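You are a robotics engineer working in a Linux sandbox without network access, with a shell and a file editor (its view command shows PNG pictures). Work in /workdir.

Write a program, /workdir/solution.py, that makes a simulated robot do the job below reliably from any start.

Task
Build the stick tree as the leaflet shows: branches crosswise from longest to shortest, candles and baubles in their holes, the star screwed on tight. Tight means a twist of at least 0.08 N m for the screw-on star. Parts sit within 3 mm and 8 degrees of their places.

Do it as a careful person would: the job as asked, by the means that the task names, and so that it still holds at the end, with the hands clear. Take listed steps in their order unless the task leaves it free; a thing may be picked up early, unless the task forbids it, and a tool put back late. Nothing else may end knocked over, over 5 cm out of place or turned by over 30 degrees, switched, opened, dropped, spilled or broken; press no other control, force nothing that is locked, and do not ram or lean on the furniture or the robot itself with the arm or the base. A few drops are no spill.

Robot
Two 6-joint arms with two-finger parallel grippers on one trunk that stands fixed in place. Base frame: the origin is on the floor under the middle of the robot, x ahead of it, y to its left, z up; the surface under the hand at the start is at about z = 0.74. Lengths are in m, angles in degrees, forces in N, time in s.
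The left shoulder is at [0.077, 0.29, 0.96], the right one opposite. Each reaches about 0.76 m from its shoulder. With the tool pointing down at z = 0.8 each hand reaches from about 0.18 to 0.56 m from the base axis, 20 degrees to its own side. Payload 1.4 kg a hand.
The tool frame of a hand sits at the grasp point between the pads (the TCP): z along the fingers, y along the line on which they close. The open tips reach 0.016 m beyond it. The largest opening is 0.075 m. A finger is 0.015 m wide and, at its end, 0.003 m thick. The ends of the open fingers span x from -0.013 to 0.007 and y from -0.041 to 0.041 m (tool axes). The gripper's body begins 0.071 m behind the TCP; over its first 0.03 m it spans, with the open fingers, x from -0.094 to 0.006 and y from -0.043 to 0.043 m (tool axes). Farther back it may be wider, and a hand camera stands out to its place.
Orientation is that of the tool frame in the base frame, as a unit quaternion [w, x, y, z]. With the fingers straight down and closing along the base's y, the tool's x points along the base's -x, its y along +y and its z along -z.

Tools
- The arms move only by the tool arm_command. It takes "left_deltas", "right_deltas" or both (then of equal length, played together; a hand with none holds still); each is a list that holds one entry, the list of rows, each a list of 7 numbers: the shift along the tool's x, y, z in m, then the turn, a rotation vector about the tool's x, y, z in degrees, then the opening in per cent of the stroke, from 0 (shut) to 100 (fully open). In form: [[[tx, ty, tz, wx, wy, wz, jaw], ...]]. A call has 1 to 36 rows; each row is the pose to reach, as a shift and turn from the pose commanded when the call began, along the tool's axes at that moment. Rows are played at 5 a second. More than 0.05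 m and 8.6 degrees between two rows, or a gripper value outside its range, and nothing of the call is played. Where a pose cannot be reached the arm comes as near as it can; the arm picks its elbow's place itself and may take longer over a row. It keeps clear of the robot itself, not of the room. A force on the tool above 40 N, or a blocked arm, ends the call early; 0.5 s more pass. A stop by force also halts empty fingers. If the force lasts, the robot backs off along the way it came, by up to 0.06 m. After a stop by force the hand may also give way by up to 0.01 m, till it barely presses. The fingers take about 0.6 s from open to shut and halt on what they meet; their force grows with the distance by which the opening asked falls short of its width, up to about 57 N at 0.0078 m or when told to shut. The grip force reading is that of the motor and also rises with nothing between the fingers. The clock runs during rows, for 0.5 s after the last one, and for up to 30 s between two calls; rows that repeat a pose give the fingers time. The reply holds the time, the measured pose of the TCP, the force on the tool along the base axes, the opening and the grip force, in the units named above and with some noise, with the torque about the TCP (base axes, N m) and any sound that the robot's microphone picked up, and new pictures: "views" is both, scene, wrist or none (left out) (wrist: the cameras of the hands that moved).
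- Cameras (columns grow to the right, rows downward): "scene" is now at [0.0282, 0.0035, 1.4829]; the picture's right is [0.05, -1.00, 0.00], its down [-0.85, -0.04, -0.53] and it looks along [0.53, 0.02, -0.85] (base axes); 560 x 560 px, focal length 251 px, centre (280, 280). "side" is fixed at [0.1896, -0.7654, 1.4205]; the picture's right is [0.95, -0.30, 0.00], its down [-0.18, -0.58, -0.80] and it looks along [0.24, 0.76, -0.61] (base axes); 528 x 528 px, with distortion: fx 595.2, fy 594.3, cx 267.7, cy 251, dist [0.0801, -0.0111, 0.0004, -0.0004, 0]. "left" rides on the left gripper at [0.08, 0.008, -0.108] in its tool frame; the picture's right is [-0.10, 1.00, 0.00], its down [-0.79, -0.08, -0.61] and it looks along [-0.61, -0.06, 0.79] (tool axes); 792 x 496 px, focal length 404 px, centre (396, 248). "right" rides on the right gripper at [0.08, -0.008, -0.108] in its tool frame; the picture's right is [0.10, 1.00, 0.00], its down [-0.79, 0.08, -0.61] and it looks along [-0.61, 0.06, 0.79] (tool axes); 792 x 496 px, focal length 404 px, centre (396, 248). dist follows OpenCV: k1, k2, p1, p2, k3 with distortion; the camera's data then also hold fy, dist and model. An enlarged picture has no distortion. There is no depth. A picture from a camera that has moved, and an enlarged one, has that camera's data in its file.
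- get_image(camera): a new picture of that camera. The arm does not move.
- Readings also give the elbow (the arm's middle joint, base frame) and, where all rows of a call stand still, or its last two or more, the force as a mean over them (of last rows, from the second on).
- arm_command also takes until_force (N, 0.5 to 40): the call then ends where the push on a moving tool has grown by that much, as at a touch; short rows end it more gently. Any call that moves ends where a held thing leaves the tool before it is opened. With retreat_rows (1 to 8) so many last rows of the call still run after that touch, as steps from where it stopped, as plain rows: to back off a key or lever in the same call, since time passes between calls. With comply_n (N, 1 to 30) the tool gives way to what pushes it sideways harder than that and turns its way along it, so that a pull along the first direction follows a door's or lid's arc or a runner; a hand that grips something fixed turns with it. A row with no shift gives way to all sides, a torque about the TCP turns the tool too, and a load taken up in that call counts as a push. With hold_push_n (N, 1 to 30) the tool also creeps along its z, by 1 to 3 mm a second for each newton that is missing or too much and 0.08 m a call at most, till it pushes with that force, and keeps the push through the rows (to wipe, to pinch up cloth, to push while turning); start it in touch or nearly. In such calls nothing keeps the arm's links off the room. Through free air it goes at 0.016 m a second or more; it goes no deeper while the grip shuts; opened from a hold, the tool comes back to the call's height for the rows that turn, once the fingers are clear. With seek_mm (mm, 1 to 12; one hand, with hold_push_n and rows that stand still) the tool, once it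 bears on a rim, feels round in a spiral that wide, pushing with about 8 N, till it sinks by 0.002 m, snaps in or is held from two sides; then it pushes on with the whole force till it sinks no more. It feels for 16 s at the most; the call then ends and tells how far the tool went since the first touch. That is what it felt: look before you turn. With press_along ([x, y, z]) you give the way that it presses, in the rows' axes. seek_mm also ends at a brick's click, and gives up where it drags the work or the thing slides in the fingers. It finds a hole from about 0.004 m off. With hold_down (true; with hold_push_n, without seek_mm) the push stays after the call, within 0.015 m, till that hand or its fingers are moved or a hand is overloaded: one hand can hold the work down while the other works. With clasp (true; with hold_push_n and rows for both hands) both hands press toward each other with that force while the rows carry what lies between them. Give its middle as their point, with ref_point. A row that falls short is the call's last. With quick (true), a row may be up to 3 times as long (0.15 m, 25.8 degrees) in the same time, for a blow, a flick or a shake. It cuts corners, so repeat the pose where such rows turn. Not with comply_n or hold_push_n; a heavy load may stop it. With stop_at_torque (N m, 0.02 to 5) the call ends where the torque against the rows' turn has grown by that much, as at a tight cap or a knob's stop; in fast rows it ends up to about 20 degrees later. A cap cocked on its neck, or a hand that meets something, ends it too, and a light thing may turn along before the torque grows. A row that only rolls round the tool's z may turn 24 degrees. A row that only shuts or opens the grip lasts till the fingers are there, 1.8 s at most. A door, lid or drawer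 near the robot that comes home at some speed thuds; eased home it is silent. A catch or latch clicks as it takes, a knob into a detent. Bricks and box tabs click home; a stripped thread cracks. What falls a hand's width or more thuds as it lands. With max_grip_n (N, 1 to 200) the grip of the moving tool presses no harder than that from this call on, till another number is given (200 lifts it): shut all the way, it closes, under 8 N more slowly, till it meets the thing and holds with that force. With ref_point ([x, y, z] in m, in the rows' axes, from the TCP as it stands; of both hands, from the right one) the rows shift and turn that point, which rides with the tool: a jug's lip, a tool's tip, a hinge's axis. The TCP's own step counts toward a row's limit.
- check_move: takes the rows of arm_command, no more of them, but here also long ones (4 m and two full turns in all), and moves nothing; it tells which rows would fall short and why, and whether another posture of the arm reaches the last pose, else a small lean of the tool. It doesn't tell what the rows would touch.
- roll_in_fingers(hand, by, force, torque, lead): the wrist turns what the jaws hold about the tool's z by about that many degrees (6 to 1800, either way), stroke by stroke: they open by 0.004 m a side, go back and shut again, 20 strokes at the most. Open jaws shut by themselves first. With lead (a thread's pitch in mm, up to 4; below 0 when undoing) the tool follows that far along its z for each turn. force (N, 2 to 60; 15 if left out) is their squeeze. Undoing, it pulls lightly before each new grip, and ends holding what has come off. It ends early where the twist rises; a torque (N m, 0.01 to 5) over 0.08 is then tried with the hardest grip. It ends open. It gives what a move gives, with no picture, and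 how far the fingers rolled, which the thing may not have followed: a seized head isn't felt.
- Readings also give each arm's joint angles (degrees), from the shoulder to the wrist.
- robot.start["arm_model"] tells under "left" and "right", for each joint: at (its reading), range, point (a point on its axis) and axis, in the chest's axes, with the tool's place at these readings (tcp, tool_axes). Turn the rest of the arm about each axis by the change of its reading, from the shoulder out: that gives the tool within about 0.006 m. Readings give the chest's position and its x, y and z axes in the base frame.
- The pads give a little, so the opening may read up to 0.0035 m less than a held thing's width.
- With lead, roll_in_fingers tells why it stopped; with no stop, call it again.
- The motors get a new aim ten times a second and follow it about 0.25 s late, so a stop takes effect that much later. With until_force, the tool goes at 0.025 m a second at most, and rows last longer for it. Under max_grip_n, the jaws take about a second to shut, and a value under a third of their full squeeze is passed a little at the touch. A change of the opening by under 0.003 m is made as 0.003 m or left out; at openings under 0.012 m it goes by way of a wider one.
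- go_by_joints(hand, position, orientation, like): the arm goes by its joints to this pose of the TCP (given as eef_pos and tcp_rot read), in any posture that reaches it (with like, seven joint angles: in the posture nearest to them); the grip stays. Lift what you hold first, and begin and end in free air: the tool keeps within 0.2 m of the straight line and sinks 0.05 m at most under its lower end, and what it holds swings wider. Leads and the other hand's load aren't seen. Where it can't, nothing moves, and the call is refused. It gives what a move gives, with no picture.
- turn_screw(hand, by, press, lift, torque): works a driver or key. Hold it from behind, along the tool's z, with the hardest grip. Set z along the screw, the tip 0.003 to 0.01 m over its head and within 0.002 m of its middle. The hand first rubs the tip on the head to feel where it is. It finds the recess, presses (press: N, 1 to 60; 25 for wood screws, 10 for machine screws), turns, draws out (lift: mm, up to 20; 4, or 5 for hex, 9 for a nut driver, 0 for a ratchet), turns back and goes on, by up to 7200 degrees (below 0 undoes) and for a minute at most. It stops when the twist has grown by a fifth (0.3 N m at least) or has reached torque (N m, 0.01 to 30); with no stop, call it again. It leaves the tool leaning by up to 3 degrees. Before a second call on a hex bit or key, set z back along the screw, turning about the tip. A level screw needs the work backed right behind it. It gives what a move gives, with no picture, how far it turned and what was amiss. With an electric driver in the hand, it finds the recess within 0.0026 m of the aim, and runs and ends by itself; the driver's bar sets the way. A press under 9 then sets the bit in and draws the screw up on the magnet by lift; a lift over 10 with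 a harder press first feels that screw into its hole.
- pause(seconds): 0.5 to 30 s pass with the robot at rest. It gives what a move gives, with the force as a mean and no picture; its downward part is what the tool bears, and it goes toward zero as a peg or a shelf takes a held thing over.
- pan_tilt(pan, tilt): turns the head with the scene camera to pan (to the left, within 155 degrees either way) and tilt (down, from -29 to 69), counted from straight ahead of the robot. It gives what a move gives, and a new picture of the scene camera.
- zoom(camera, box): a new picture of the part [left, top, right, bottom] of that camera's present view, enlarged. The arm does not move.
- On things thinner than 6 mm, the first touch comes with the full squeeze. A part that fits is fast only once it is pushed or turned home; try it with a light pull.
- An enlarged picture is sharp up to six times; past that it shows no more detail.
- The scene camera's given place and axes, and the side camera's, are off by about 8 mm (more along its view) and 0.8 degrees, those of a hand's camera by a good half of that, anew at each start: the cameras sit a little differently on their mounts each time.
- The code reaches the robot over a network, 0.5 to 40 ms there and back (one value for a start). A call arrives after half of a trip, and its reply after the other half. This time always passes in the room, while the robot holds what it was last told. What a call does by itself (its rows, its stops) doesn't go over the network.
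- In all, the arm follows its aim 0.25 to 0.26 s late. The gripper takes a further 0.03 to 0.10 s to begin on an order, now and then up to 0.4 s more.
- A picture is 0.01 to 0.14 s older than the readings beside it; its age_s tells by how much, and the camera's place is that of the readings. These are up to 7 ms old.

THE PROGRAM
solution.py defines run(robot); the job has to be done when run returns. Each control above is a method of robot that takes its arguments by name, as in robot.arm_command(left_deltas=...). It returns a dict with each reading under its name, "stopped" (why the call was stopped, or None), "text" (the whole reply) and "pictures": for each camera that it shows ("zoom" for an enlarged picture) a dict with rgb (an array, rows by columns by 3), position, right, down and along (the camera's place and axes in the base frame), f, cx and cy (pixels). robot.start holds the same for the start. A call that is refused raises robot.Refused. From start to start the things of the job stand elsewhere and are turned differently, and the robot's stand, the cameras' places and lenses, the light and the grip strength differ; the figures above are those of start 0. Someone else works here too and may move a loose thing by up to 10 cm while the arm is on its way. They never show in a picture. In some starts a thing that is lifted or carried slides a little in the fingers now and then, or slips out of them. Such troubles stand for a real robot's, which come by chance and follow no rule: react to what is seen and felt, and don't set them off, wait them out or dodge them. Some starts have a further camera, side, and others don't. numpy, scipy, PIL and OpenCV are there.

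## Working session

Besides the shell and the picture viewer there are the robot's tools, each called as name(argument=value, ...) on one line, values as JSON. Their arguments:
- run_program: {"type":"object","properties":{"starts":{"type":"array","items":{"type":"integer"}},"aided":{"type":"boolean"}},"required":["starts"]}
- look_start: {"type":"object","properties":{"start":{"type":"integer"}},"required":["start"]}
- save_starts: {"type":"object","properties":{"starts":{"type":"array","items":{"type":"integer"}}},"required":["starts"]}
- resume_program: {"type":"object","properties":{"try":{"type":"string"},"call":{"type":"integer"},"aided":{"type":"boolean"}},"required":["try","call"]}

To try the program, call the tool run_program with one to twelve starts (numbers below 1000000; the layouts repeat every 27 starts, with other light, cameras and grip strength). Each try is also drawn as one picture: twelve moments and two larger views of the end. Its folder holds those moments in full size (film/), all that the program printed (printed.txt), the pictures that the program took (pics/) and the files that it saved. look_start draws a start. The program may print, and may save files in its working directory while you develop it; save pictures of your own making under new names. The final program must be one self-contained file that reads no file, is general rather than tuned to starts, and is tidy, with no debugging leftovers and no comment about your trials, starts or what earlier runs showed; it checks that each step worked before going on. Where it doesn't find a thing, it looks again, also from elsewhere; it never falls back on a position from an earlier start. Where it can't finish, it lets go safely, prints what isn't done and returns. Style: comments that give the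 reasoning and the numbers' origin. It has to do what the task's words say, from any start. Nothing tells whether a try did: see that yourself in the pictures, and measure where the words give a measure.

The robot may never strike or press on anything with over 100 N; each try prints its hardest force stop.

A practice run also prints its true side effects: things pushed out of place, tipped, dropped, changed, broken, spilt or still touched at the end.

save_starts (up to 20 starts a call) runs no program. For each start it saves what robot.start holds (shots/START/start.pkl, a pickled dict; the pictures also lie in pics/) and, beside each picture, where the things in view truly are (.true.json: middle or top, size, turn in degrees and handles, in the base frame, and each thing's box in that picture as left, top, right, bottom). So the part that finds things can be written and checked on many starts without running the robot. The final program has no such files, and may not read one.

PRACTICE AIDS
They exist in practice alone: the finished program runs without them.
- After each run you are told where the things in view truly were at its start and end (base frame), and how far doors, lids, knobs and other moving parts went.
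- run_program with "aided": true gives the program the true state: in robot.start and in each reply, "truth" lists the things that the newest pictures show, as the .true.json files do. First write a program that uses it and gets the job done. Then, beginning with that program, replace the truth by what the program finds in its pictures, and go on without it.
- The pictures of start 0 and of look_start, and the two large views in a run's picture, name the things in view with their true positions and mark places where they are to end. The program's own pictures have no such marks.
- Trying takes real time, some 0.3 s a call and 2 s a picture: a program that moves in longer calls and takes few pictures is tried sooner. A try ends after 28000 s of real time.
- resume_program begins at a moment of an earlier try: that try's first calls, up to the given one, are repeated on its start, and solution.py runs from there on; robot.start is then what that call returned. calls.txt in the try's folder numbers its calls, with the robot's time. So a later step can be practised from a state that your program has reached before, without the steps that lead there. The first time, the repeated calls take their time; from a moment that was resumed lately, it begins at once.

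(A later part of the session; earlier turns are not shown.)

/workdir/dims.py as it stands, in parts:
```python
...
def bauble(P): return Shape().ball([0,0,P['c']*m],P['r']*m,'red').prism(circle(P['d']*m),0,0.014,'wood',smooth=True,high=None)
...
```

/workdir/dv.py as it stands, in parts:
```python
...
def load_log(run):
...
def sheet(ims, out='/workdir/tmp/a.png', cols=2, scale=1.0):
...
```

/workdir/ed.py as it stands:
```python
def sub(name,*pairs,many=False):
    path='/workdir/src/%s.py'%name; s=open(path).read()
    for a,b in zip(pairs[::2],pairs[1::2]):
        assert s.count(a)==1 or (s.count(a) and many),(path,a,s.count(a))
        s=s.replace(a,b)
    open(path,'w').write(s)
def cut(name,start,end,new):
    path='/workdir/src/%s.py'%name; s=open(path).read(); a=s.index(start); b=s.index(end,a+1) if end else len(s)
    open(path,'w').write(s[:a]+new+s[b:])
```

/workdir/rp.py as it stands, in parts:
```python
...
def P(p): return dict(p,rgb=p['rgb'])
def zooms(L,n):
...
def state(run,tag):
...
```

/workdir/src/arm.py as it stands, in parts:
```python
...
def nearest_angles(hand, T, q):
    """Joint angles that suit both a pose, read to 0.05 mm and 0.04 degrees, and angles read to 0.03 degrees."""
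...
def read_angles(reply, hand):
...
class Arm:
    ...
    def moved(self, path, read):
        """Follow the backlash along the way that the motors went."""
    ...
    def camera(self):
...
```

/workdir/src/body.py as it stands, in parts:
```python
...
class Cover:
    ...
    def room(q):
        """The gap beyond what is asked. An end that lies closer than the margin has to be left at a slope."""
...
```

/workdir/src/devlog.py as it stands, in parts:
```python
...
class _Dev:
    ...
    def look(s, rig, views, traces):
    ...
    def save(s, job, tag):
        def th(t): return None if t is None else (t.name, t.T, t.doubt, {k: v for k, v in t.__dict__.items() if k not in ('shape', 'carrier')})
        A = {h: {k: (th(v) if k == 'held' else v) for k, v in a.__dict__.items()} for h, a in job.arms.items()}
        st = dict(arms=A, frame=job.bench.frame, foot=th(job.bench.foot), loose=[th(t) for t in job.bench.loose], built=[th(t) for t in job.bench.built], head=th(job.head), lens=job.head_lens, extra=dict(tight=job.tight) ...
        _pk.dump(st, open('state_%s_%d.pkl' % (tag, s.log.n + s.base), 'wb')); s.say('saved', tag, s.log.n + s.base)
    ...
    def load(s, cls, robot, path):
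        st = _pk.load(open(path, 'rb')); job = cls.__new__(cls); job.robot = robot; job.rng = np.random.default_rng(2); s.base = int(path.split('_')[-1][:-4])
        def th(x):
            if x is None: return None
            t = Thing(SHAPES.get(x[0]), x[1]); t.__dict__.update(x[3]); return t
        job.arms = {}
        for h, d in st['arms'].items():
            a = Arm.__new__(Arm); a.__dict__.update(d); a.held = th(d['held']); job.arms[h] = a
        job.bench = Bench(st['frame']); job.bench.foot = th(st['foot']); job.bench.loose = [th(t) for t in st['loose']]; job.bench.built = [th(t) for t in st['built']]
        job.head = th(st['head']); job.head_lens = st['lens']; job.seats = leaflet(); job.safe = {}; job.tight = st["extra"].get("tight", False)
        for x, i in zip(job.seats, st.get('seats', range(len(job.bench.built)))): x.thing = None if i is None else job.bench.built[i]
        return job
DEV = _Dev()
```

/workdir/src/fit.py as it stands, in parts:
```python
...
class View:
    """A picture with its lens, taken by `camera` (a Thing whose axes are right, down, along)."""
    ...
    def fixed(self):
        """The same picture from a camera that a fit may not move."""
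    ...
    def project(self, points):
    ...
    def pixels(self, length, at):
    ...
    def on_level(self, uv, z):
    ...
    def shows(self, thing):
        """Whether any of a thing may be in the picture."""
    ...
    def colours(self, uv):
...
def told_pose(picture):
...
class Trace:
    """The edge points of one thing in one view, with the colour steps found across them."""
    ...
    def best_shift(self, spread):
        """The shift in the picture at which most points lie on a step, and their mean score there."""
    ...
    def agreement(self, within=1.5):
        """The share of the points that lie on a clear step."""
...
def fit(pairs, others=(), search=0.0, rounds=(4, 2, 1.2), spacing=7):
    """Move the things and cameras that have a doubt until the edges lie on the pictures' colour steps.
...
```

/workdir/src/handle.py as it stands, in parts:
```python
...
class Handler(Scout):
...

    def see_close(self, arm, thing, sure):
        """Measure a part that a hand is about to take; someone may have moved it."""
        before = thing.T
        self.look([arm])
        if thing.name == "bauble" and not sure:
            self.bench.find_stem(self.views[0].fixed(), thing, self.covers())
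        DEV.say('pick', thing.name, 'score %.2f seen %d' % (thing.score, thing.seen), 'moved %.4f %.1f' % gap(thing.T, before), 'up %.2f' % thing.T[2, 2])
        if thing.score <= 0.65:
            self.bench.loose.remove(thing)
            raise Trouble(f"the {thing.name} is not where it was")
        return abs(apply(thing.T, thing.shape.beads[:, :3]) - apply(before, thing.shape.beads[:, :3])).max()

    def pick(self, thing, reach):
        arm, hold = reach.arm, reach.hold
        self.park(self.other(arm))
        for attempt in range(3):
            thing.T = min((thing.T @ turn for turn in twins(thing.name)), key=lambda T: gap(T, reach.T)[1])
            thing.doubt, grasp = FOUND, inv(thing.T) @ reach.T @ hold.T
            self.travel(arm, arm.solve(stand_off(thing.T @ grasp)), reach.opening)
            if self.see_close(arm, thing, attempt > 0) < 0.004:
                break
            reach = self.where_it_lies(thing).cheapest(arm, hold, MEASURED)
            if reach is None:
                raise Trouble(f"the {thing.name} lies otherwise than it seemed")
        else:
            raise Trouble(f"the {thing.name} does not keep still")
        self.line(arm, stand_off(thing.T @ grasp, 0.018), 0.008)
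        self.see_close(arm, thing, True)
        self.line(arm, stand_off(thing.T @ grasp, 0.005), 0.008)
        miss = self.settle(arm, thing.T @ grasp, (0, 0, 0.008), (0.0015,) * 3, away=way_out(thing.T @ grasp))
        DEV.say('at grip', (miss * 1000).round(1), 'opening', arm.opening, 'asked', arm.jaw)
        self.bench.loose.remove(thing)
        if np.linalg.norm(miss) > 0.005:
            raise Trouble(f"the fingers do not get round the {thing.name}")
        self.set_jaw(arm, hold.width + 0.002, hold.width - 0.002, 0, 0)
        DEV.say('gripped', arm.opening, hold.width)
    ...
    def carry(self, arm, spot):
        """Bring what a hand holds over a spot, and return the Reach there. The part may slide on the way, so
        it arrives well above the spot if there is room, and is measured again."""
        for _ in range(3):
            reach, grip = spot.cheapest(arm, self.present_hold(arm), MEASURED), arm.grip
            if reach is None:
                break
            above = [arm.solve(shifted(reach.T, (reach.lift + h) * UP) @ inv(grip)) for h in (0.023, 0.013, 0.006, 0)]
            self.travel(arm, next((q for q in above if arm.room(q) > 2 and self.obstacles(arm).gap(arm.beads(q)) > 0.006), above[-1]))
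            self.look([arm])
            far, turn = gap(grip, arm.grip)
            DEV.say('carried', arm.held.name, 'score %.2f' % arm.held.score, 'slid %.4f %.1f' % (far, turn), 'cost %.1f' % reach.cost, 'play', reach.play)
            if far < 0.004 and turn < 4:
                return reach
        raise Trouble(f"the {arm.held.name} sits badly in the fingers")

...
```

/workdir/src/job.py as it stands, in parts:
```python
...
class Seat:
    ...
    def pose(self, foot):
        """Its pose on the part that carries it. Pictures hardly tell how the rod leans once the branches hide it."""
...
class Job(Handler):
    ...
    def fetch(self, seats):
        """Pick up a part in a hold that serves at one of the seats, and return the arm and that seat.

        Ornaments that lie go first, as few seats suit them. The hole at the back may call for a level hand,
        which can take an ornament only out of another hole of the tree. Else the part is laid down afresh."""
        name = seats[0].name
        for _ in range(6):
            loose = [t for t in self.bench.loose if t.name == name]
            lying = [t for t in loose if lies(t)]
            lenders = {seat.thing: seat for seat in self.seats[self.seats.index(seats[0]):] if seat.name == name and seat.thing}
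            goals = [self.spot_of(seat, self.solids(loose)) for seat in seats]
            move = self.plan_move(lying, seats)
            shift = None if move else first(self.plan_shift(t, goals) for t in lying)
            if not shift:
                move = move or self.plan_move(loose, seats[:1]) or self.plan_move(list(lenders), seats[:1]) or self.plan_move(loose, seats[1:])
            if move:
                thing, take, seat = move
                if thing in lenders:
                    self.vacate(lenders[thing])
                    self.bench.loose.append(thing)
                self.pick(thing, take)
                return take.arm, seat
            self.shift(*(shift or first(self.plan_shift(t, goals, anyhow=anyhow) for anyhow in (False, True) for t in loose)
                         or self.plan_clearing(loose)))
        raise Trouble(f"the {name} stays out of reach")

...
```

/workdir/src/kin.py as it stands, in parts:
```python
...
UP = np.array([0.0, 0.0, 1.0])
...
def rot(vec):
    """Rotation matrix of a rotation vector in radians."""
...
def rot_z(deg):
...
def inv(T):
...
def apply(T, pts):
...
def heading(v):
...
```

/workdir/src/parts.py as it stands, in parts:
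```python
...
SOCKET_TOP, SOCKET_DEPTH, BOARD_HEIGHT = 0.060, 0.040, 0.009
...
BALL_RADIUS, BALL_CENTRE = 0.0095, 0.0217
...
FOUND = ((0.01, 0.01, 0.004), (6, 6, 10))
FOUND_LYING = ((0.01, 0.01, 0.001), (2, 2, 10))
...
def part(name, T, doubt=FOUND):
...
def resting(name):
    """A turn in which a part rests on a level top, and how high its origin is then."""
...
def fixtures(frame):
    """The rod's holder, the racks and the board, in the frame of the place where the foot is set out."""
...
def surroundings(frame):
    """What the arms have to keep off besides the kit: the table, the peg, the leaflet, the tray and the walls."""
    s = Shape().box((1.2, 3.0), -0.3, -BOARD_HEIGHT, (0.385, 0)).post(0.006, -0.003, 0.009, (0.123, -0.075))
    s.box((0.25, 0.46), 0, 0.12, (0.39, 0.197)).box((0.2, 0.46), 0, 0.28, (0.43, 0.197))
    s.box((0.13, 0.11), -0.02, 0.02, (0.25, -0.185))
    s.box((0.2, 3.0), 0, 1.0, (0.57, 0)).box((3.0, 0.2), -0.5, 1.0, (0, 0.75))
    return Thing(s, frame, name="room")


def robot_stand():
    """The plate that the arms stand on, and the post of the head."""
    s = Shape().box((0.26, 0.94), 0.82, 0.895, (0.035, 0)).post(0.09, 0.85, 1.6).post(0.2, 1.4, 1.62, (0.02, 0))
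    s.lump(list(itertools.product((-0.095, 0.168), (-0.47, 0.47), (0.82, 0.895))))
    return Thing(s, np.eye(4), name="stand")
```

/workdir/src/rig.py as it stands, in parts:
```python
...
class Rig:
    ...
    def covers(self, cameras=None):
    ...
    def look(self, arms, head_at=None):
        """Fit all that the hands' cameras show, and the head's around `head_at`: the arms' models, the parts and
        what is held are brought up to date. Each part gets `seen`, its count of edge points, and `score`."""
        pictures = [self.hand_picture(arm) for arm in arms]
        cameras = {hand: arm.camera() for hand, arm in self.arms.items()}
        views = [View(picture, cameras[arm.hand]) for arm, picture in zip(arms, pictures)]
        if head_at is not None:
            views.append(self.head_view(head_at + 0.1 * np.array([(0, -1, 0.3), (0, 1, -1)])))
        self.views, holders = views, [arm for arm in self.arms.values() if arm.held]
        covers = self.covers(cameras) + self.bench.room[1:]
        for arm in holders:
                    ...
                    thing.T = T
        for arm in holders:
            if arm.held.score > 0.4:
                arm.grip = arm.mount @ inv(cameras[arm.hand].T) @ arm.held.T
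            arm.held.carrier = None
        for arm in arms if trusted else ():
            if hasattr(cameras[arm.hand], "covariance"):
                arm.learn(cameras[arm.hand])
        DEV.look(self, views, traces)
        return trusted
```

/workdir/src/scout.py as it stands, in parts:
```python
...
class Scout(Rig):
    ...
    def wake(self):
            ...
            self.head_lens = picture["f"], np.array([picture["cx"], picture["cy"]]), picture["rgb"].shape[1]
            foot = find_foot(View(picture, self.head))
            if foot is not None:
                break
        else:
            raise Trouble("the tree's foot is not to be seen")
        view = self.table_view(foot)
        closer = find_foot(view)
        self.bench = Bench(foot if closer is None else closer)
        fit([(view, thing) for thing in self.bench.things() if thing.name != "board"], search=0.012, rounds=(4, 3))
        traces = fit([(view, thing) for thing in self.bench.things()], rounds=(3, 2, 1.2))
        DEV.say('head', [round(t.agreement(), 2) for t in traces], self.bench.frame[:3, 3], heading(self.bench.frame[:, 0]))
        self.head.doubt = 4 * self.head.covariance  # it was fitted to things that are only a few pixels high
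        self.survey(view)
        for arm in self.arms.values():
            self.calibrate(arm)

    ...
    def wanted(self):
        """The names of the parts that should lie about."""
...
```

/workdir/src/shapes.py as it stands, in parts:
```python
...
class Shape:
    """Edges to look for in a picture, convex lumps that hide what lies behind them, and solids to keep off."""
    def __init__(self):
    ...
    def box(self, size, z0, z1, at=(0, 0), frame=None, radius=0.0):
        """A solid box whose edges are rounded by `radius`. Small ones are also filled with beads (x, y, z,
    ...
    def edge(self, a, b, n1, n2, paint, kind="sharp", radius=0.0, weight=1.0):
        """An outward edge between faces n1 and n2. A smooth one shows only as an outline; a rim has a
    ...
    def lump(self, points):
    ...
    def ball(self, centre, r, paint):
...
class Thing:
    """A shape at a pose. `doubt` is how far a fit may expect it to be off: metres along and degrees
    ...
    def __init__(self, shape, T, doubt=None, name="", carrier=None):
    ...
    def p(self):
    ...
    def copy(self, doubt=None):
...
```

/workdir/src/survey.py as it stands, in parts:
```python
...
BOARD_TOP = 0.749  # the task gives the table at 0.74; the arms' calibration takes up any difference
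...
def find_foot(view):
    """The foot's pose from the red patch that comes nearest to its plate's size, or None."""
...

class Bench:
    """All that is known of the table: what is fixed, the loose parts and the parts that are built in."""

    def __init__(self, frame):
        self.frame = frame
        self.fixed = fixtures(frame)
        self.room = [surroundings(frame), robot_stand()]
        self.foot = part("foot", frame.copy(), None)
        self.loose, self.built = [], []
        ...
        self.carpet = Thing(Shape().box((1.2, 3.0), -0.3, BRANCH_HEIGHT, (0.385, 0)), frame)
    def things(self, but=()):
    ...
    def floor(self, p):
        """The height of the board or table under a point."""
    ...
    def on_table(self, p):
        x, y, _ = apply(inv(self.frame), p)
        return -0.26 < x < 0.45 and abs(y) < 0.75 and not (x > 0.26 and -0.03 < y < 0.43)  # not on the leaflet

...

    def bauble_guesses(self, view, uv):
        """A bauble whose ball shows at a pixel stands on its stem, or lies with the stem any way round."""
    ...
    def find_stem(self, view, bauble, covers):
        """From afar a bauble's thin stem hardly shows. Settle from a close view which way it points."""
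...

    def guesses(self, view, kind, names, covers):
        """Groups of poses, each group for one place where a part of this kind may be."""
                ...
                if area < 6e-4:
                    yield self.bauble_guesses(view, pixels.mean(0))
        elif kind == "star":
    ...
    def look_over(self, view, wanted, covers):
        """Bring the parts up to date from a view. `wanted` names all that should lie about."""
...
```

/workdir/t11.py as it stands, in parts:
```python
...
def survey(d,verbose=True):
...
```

View /workdir/tmp/a.png

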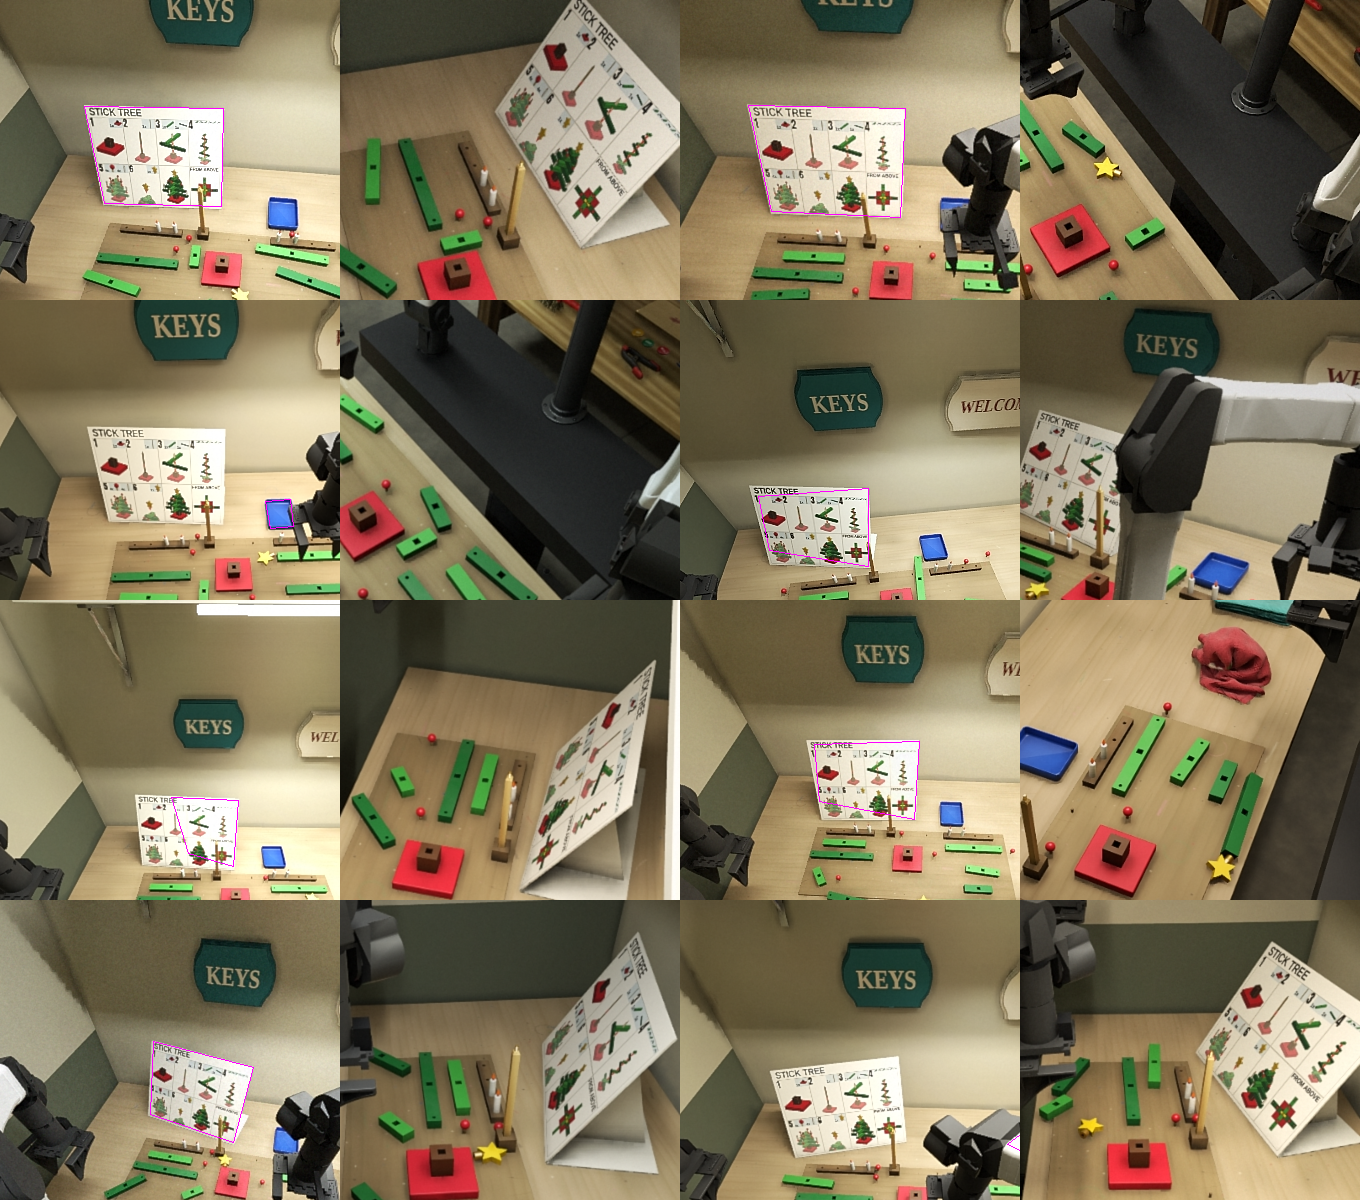

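```bash
cd /workdir && export OMP_NUM_THREADS=1 && sed -n 140,175p src/shapes.py && sed -n 60,76p src/parts.py && sed -n 100,108p src/parts.py && python - <<'E'
from ed import *
sub('parts','''the table, the peg, the leaflet, the tray and the walls."""''','''the table, the peg, the tray and the walls."""''',
'''    s.box((0.25, 0.46), 0, 0.12, (0.39, 0.197)).box((0.2, 0.46), 0, 0.28, (0.43, 0.197))\n''','',
'''def robot_stand():''','''def leaflet_card(T):
    """The leaflet is an A3 card that leans back by 30 degrees. T is the middle of its lower edge."""
    face = pose(rot([0, np.radians(-60), 0]))
    s = Shape().box((0.3, 0.43), -0.12, 0.004, (0.15, 0), face)
    s.lump([*apply(face, [(0, -0.21, 0), (0.297, -0.21, 0), (0.297, 0.21, 0), (0, 0.21, 0)]), (0.16, -0.21, 0), (0.16, 0.21, 0)])
    return Thing(s, T, name="leaflet")


def robot_stand():''')
sub('survey','''class Bench:''','''def find_leaflet(view, frame):
    """The leaflet, at the pose behind the board where its outline is whitest inside against outside."""
    corners = leaflet_card(np.eye(4)).shape.corners[0][:4]
    rim = np.vstack([np.linspace(a, b, 12)[1:-1] for a, b in zip(corners, np.roll(corners, -1, 0))])
    inward = 0.04 * (corners.mean(0) - rim)
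    places = np.array([(x, y, -BOARD_HEIGHT) for x in np.arange(0.15, 0.38, 0.005) for y in np.arange(-0.3, 0.4, 0.007)])
    found = []
    for yaw in np.arange(-30, 31, 1.5):
        points = apply(frame, places[:, None, None] + np.stack([rim + inward, rim - inward], 1) @ rot_z(yaw).T)
        white = view.colours(view.project(points)[0]) @ (-1, 0, 2)
        merit = np.tanh((white[..., 0] - white[..., 1]) / 60).sum(1)
        found.append((merit.max(), pose(rot_z(yaw), places[merit.argmax()])))
    return leaflet_card(frame @ max(found, key=lambda f: f[0])[1])


class Bench:''',
'''    def __init__(self, frame):
        self.frame = frame
        self.fixed = fixtures(frame)
        self.room = [surroundings(frame), robot_stand()]''','''    def __init__(self, frame, leaflet):
        self.frame = frame
        self.fixed = fixtures(frame)
        self.room = [surroundings(frame), robot_stand(), leaflet]''',
''' and not (x > 0.26 and -0.03 < y < 0.43)  # not on the leaflet''','')
sub('scout','''        self.bench = Bench(foot if closer is None else closer)''','''        foot = foot if closer is None else closer
        self.bench = Bench(foot, find_leaflet(View(picture, self.head), foot))''')
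sub('devlog',"frame=job.bench.frame,","frame=job.bench.frame, card=job.bench.room[2].T,","Bench(st['frame'])","Bench(st['frame'], leaflet_card(st.get('card', st['frame'] @ pose(None, (0.2, 0.2, -0.009)))))")
E
cat > t62.py <<'E'
from rp import *
import time
ims=[]; out={}
for s in range(27):
    st=pickle.load(open('shots/%d/start.pkl'%s,'rb')); p=st['pictures']['scene']
    v=View(p,Thing(None,told_pose(p))); F=find_foot(v)
    if F is None: continue
    t=time.time(); c=find_leaflet(v,F); T=inv(F)@c.T; out[s]=T
    print(s,T[:2,3],'%.1f'%heading(T[:,0]),'%.1f s'%(time.time()-t),end=' | ')
    im=p['rgb'].copy(); cv2.polylines(im,[np.rint(v.project(apply(c.T,c.shape.corners[0][:4]))[0]).astype(np.int32)],True,(255,0,255),1); ims.append(im[80:300,110:330])
sheet(ims,cols=7); pickle.dump(out,open('tmp/cards.pkl','wb'))
E
python t62.py
```

```text
            cut = -at_eye / np.where(abs(rate) < 1e-12, 1e-12, rate)
            enter = np.where(rate < 0, cut, 0).max(1)
            leave = np.where(rate >= 0, cut, 1).min(1)
            hidden |= np.maximum(enter, 0) < np.minimum(leave, 1)
        return hidden


KINDS = ("sharp", "smooth", "rim", "seam", "crease")
SHARP, SMOOTH, RIM, SEAM, CREASE = range(5)
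PAINTS = ("green", "red", "brown", "wood", "white", "yellow", "brass", "flame", "black", "any")


def oblong(x, y=None, at=(0, 0)):
    y = x if y is None else y
    return np.array([(x, -y), (x, y), (-x, y), (-x, -y)]) / 2 + at


def circle(diameter, at=(0, 0), n=32):
    angle = np.arange(n) * 2 * np.pi / n
    return np.column_stack([np.cos(angle), np.sin(angle)]) * diameter / 2 * 1.002 + at


class Thing:
    """A shape at a pose. `doubt` is how far a fit may expect it to be off: metres along and degrees
    about the base axes, or their covariance; None holds it fast. It moves along with its `carrier`."""

    def __init__(self, shape, T, doubt=None, name="", carrier=None):
        self.shape, self.T, self.doubt, self.name, self.carrier = shape, T, doubt, name, carrier

    @property
    def p(self):
        return self.T[:3, 3]

    def copy(self, doubt=None):
        return Thing(self.shape, self.T.copy(), doubt, self.name)
def candle_shape():
    s = stem_shape().prism(circle(CANDLE_WIDTH), STEM_LENGTH, CANDLE_TOP, "white", smooth=True)
    s.prism(circle(0.0045), CANDLE_TOP, 0.054, "flame", taper=1.5, smooth=True, low=None, high=None)
    s.prism(circle(0.0068), 0.054, FLAME_TOP, "flame", taper=0.25, smooth=True, low=None, high=None)
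    return s.post(CANDLE_WIDTH, STEM_LENGTH, CANDLE_TOP).post(0.007, CANDLE_TOP, FLAME_TOP)


def bauble_shape():
    s = stem_shape().ball((0, 0, BALL_CENTRE), BALL_RADIUS, "red")
    return s.post(2 * BALL_RADIUS, BALL_CENTRE - BALL_RADIUS, BALL_CENTRE + BALL_RADIUS)


def star_shape():
    """The star stands in its x-z plane, on the mouth of its sleeve."""
    frame, half = pose(rot([np.pi / 2, 0, 0]), (0, 0, STAR_CENTRE)), STAR_THICKNESS / 2
    arms = [pose(rot_z(90 + 72 * i)) for i in range(5)]
    notch = STAR_INNER * np.array([math.cos(math.pi / 5), math.sin(math.pi / 5), 0])
SLID = ((0.002, 0.002, 0.0001), (0.02, 0.02, 1.5))  # the foot, once the tree has been touched


def part(name, T, doubt=FOUND):
    return Thing(SHAPES[name], T, doubt, name)


LYING = rot([0, np.pi / 2, 0])  # lays a part's upright direction along x

0 [0.295 0.19 ] -1.5 2.3 s | 1 [0.235 0.239] -7.5 2.1 s | 2 [0.265 0.225] 4.5 2.0 s | 3 [0.22  0.274] 6.0 2.1 s | 4 [0.245 0.246] 3.0 2.1 s | 5 [0.24  0.204] 0.0 2.3 s | 6 [0.19  0.239] -3.0 2.1 s | 7 [0.275 0.302] -10.5 2.0 s | 8 [0.22  0.232] -1.5 2.1 s | 9 [0.225 0.225] 21.0 2.1 s | 10 [0.215 0.246] 10.5 2.1 s | 11 [0.225 0.274] -4.5 2.1 s | 12 [0.255 0.162] 4.5 2.3 s | 13 [0.265 0.162] 4.5 2.3 s | 14 [0.235 0.232] 21.0 2.0 s | 15 [0.215 0.197] -1.5 2.1 s | 16 [0.275 0.19 ] 0.0 2.1 s | 17 [0.25  0.225] 6.0 2.2 s | 18 [0.2   0.204] -1.5 2.1 s | 19 [0.21  0.183] 3.0 2.2 s | 20 [0.245 0.176] 6.0 2.3 s | 21 [0.17  0.218] 0.0 2.1 s | 22 [0.24  0.232] -9.0 2.2 s | 23 [0.255 0.036] -3.0 2.2 s | 24 [0.265 0.204] 4.5 2.0 s | 26 [0.25 0.33] -10.5 2.1 s | 
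```

View /workdir/tmp/a.png

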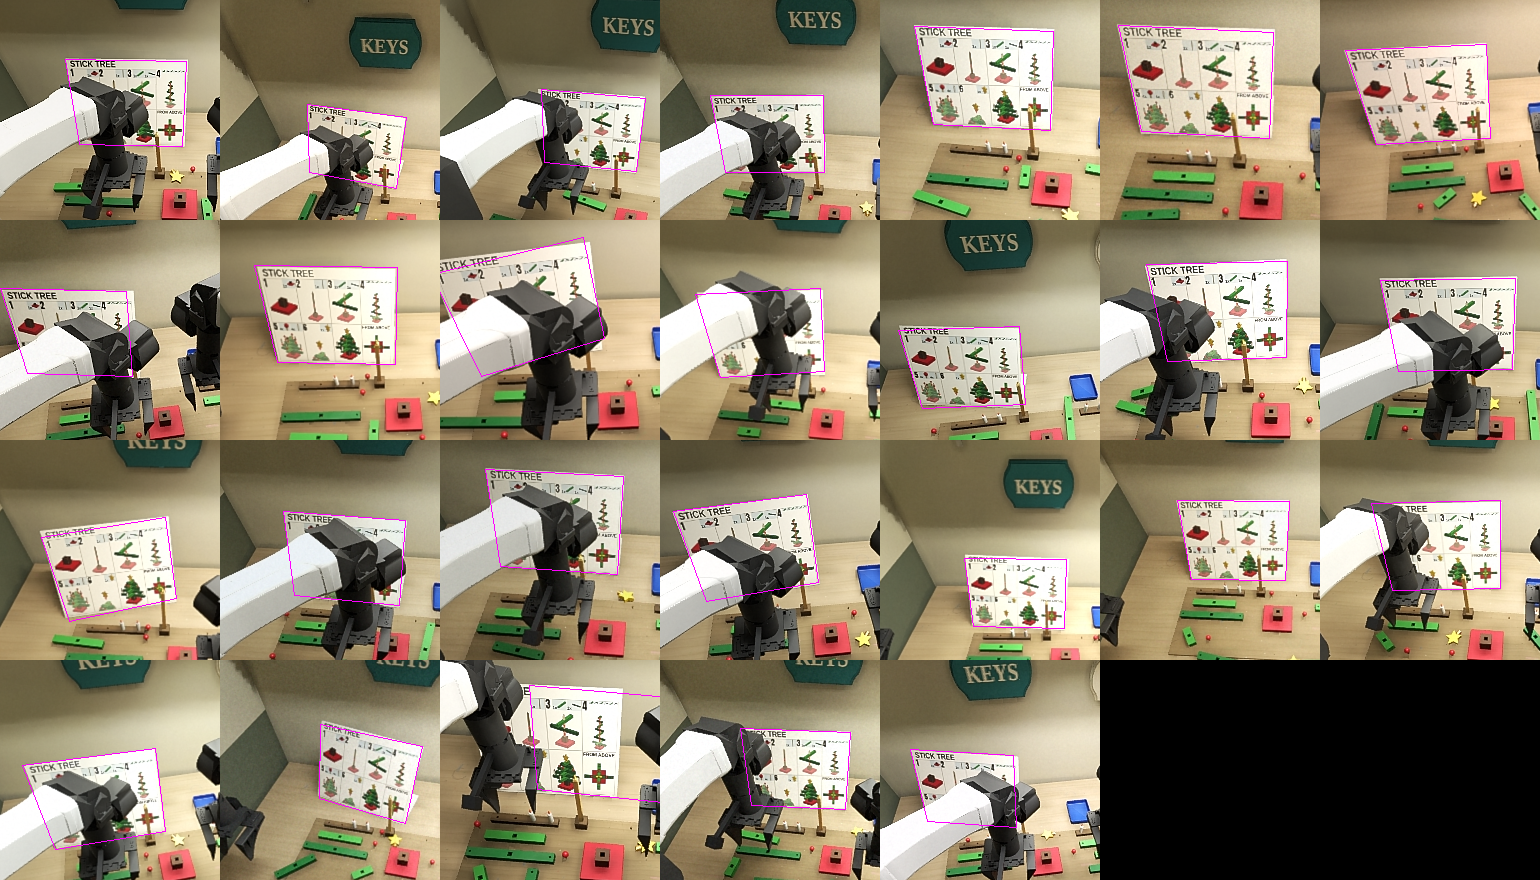

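```bash
cd /workdir && export OMP_NUM_THREADS=1 && python - <<'E'
from ed import *
sub('survey','def __init__(self, frame, leaflet):','def __init__(self, frame):','robot_stand(), leaflet]','robot_stand()]')
sub('scout','''        foot = foot if closer is None else closer
        self.bench = Bench(foot, find_leaflet(View(picture, self.head), foot))''','''        self.bench = Bench(foot if closer is None else closer)''',
'''        self.survey(view)
''','''        self.bench.room.append(find_leaflet(View(picture, self.head), self.bench.frame))
        self.survey(view)
''')
sub('devlog',"Bench(st['frame'], leaflet_card(st.get('card', st['frame'] @ pose(None, (0.2, 0.2, -0.009)))))","Bench(st['frame']); job.bench.room.append(leaflet_card(st.get('card', st['frame'] @ pose(None, (0.2, 0.2, -0.009)))))")
cut('survey','    def bauble_guesses(','    def guesses(','''    def postures(self, eye, ball):
        """A bauble whose ball is on the line from `eye` to `ball` stands on its stem, or lies with the stem any way round."""
        def at(z):
            return eye + (ball - eye) * (z - eye[2]) / (ball[2] - eye[2])

        ways = [(np.eye(3), BALL_CENTRE)] + [(rot_z(yaw) @ resting("bauble")[0], BALL_RADIUS) for yaw in range(0, 360, 12)]
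        return [part("bauble", pose(R, at(self.floor(at(BOARD_TOP + height)) + height) - BALL_CENTRE * R[:, 2]), FOUND_LYING if i else FOUND)
                for i, (R, height) in enumerate(ways)]

    def weigh_postures(self, view, bauble, covers):
        """One view may show neither a bauble's thin stem nor how high its ball is, so the views vote on its posture."""
        guesses, others = self.postures(bauble.found_from, apply(bauble.T, BALL_CENTRE * UP)), self.things([bauble]) + covers
        millimetre = 0.001 * view.f / np.linalg.norm(bauble.p - view.camera.p)
        traces = [Trace(view, guess, others, 3 + int(3 * millimetre), 2 * millimetre) for guess in guesses]
        shares = np.array([trace.best_shift(1 + int(millimetre))[1] if trace.n else 0 for trace in traces])
        votes = (shares - 0.2) * [trace.weight.sum() for trace in traces]  # stray edges give about 0.2
        if votes.max() > 3:
            bauble.votes = 0.9 * bauble.votes + votes + 0.3 * (np.arange(len(votes)) == 0)  # most baubles stand
            best = guesses[np.argmax(bauble.votes)]
            if best.T[:3, 2] @ bauble.T[:3, 2] < 0.95:
                bauble.score = agreement(fit([(view, best)], others, 0.003, (2, 1.2), 4))
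                bauble.T, bauble.doubt = best.T, FOUND

''')
sub('survey','''                    yield self.bauble_guesses(view, pixels.mean(0))''','''                    bauble = self.postures(view.camera.p, view.on_level(pixels.mean(0), BOARD_TOP))[0]
                    bauble.found_from = view.camera.p
                    self.weigh_postures(view, bauble, covers)
                    yield [bauble]''')
sub('shapes','''        self.shape, self.T, self.doubt, self.name, self.carrier = shape, T, doubt, name, carrier
''','''        self.shape, self.T, self.doubt, self.name, self.carrier = shape, T, doubt, name, carrier
        self.seen, self.score = 0, 0.0  # its edge points in the last look, and the share of them that fitted
        self.found_from, self.votes = None, 0.0  # for a bauble whose posture is open
''')
sub('rig','''        DEV.look(self, views, traces)
''','''        for view, thing in pairs if trusted else ():
            if thing.found_from is not None:
                self.bench.weigh_postures(view.fixed(), thing, covers + [arm.held for arm in holders])
        DEV.look(self, views, traces)
''',''' Each part gets `seen`, its count of edge points, and `score`."""''','"""')
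sub('handle','''    def see_close(self, arm, thing, sure):''','''    def see_close(self, arm, thing):''',
'''        if thing.name == "bauble" and not sure:
            self.bench.find_stem(self.views[0].fixed(), thing, self.covers())
''','','self.see_close(arm, thing, attempt > 0)','self.see_close(arm, thing)','self.see_close(arm, thing, True)','self.see_close(arm, thing)',
'for attempt in range(3):\n            thing.T = min','for _ in range(3):\n            thing.T = min',
'''        self.bench.loose.remove(thing)
        if np.linalg.norm(miss) > 0.005:''','''        self.bench.loose.remove(thing)
        thing.found_from, thing.votes = None, 0.0
        if np.linalg.norm(miss) > 0.005:''',
'''        self.bench.loose.append(thing)
        self.look([arm])''','''        thing.found_from = arm.camera().p if thing.name == "bauble" and not rack else None
        self.bench.loose.append(thing)
        self.look([arm])''')
E
grep -n "on_floor" src/*.py
cat > t63.py <<'E'
from rp import *
import time
for s in map(int,sys.argv[1:]):
    run='023_start%d'%s; L=load_log(run); job=state(run,'awake')
    n=[e[0] for e in L if e[1]=='zoom'][0]+8
    v=View(zooms(L,n),job.head.copy())
    pic=P([e for e in L if e[1]=='pan_tilt'][0][3]['pictures']['scene'])
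    job.bench.room[2]=find_leaflet(View(pic,job.head),job.bench.frame); T=inv(job.bench.frame)@job.bench.room[2].T; print('card',T[:2,3],heading(T[:,0]))
    job.bench.loose=[t for t in job.bench.loose if t.name!='bauble']
    job.bench.look_over(v,job.wanted(),job.covers())
    B=[t for t in job.bench.loose if t.name=='bauble']
    def show(tag):
        print(tag,' | '.join('%s up%.1f y%4.0f m%5.1f'%(apply(b.T,BALL_CENTRE*UP).round(3),b.T[2,2],heading(b.T[:,2]),(b.votes[0]-b.votes[1:].max()) if np.ndim(b.votes) else 0) for b in B))
    show('head'); t0=time.time()
    for i,e in enumerate(L):
        if e[1]=='note' and e[2]['tag']=='look' and e[0]<45:
            name,pts,T=e[2]['views'][0]; p=P([x for x in L[:i] if name in (x[3].get('pictures') or {})][-1][3]['pictures'][name])
            arm=job.arms[name]; arm.moved([], nearest_angles(arm.hand, told_pose(p) @ inv(arm.told_mount), read_angles([x for x in L[:i] if name+'_eef_pos' in x[3]][-1][3],name)))
            hv=View(p,Thing(None,T))
            for b in B:
                if hv.shows(b): job.bench.weigh_postures(hv,b,job.covers())
            if e[0]%8<2: show(e[0])
    show('end'); print(time.time()-t0)
E
python t63.py 0 12 18 9
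```

```text
src/survey.py:111:    def on_floor(self, view, uv, height):
src/survey.py:204:                p = self.on_floor(view, pixels.mean(0), 0.010) - 0.004 * UP
card [0.28  0.197] 1.5000000000000002
head [ 0.599 -0.052  0.77 ] up1.0 y-102 m  0.8 | [ 0.619 -0.235  0.749] up0.3 y-151 m -4.0 | [ 0.484 -0.382  0.759] up0.3 y-134 m -3.4 | [0.413 0.222 0.758] up0.3 y -44 m -2.4
16 [ 0.599 -0.052  0.77 ] up1.0 y-102 m 64.0 | [ 0.613 -0.243  0.759] up1.0 y-173 m 10.5 | [ 0.478 -0.377  0.77 ] up1.0 y -71 m 47.1 | [0.406 0.218 0.77 ] up1.0 y-138 m  3.9
24 [ 0.599 -0.052  0.77 ] up1.0 y-102 m115.9 | [ 0.621 -0.245  0.749] up0.3 y-146 m-10.3 | [ 0.478 -0.377  0.77 ] up1.0 y -71 m 47.1 | [0.406 0.218 0.77 ] up1.0 y-138 m 31.9
33 [ 0.599 -0.052  0.77 ] up1.0 y-102 m172.4 | [ 0.621 -0.245  0.749] up0.3 y-146 m -4.3 | [ 0.478 -0.377  0.77 ] up1.0 y -71 m 64.0 | [0.406 0.218 0.77 ] up1.0 y-138 m 57.9
41 [ 0.599 -0.052  0.77 ] up1.0 y-102 m176.4 | [ 0.621 -0.245  0.749] up0.3 y-146 m-17.5 | [ 0.478 -0.377  0.77 ] up1.0 y -71 m 77.4 | [0.406 0.218 0.77 ] up1.0 y-138 m 50.8
end [ 0.599 -0.052  0.77 ] up1.0 y-102 m188.7 | [ 0.621 -0.245  0.749] up0.3 y-146 m-17.5 | [ 0.478 -0.377  0.77 ] up1.0 y -71 m 77.4 | [0.406 0.218 0.77 ] up1.0 y-138 m 64.5
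1.8149032592773438
card [0.26  0.155] 6.0
head [ 0.426 -0.386  0.758] up0.3 y -42 m -2.7 | [0.362 0.389 0.758] up0.3 y -33 m -1.9 | [0.532 0.03  0.758] up0.3 y -21 m -4.0 | [ 0.443 -0.116  0.758] up0.3 y -47 m -3.8
16 [ 0.42 -0.38  0.77] up1.0 y -62 m 18.8 | [0.362 0.389 0.758] up0.3 y -33 m -1.9 | [0.526 0.028 0.769] up1.0 y -39 m 34.5 | [ 0.437 -0.116  0.769] up1.0 y  -5 m 25.9
24 [ 0.42 -0.38  0.77] up1.0 y -62 m 26.7 | [0.362 0.389 0.758] up0.3 y -33 m -1.9 | [0.526 0.028 0.769] up1.0 y -39 m 61.3 | [ 0.437 -0.116  0.769] up1.0 y  -5 m 43.8
33 [ 0.42 -0.38  0.77] up1.0 y -62 m 35.2 | [0.356 0.384 0.77 ] up1.0 y   7 m 16.5 | [0.526 0.028 0.769] up1.0 y -39 m 94.6 | [ 0.437 -0.116  0.769] up1.0 y  -5 m 77.5
41 [ 0.42 -0.38  0.77] up1.0 y -62 m 44.9 | [0.356 0.384 0.77 ] up1.0 y   7 m 16.5 | [0.526 0.028 0.769] up1.0 y -39 m 93.2 | [ 0.437 -0.116  0.769] up1.0 y  -5 m 85.1
end [ 0.42 -0.38  0.77] up1.0 y -62 m 44.9 | [0.356 0.384 0.77 ] up1.0 y   7 m 16.5 | [0.526 0.028 0.769] up1.0 y -39 m105.2 | [ 0.437 -0.116  0.769] up1.0 y  -5 m 95.4
1.7920029163360596
card [0.195 0.211] -3.0000000000000004
head [ 0.358 -0.41   0.758] up0.3 y -77 m -1.6 | [ 0.613 -0.189  0.759] up0.3 y -45 m -0.9 | [0.417 0.322 0.758] up0.3 y -65 m -1.4 | [0.45  0.08  0.758] up0.3 y -24 m -3.4
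16 [ 0.357 -0.404  0.769] up1.0 y  -8 m 26.8 | [ 0.605 -0.185  0.77 ] up1.0 y-143 m 31.2 | [0.417 0.322 0.758] up0.3 y -65 m -1.4 | [0.442 0.075 0.769] up1.0 y -89 m 19.1
24 [ 0.357 -0.404  0.769] up1.0 y  -8 m 40.7 | [ 0.605 -0.185  0.77 ] up1.0 y-143 m 51.7 | [0.417 0.322 0.758] up0.3 y -65 m -1.4 | [0.442 0.075 0.769] up1.0 y -89 m 19.1
33 [ 0.357 -0.404  0.769] up1.0 y  -8 m 55.0 | [ 0.605 -0.185  0.77 ] up1.0 y-143 m 90.2 | [0.411 0.318 0.77 ] up1.0 y  48 m 34.9 | [0.442 0.075 0.769] up1.0 y -89 m 73.6
41 [ 0.357 -0.404  0.769] up1.0 y  -8 m 55.0 | [ 0.605 -0.185  0.77 ] up1.0 y-143 m 84.1 | [0.411 0.318 0.77 ] up1.0 y  48 m 52.6 | [0.442 0.075 0.769] up1.0 y -89 m 88.5
end [ 0.357 -0.404  0.769] up1.0 y  -8 m 55.0 | [ 0.605 -0.185  0.77 ] up1.0 y-143 m 93.5 | [0.411 0.318 0.77 ] up1.0 y  48 m 71.0 | [0.442 0.075 0.769] up1.0 y -89 m104.0
1.3651618957519531
card [0.21  0.246] 9.000000000000002
head [ 0.531 -0.09   0.758] up0.3 y -40 m -3.2 | [ 0.435 -0.478  0.748] up0.3 y -86 m -4.0 | [ 0.641 -0.383  0.75 ] up0.3 y  16 m -6.1 | [0.373 0.262 0.758] up0.3 y -47 m -2.3
16 [ 0.523 -0.089  0.77 ] up1.0 y -71 m 36.2 | [ 0.431 -0.474  0.767] up1.0 y -35 m  0.7 | [ 0.641 -0.383  0.75 ] up0.3 y  16 m-50.5 | [0.373 0.262 0.758] up0.3 y -47 m -2.3
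24 [ 0.523 -0.089  0.77 ] up1.0 y -71 m 69.1 | [ 0.434 -0.475  0.749] up0.3 y-112 m -8.1 | [ 0.641 -0.383  0.75 ] up0.3 y  16 m-73.5 | [0.373 0.262 0.758] up0.3 y -47 m -2.3
33 [ 0.523 -0.089  0.77 ] up1.0 y -71 m106.2 | [ 0.434 -0.475  0.749] up0.3 y-112 m-11.4 | [ 0.641 -0.383  0.75 ] up0.3 y  16 m-75.5 | [0.366 0.259 0.771] up1.0 y 178 m 25.4
41 [ 0.523 -0.089  0.77 ] up1.0 y -71 m118.6 | [ 0.434 -0.475  0.749] up0.3 y-112 m-13.9 | [ 0.641 -0.383  0.75 ] up0.3 y  16 m-82.7 | [0.366 0.259 0.771] up1.0 y 178 m 47.7
end [ 0.523 -0.089  0.77 ] up1.0 y -71 m127.2 | [ 0.434 -0.475  0.749] up0.3 y-112 m-13.9 | [ 0.641 -0.383  0.75 ] up0.3 y  16 m-82.7 | [0.366 0.259 0.771] up1.0 y 178 m 66.5
1.9405784606933594
```

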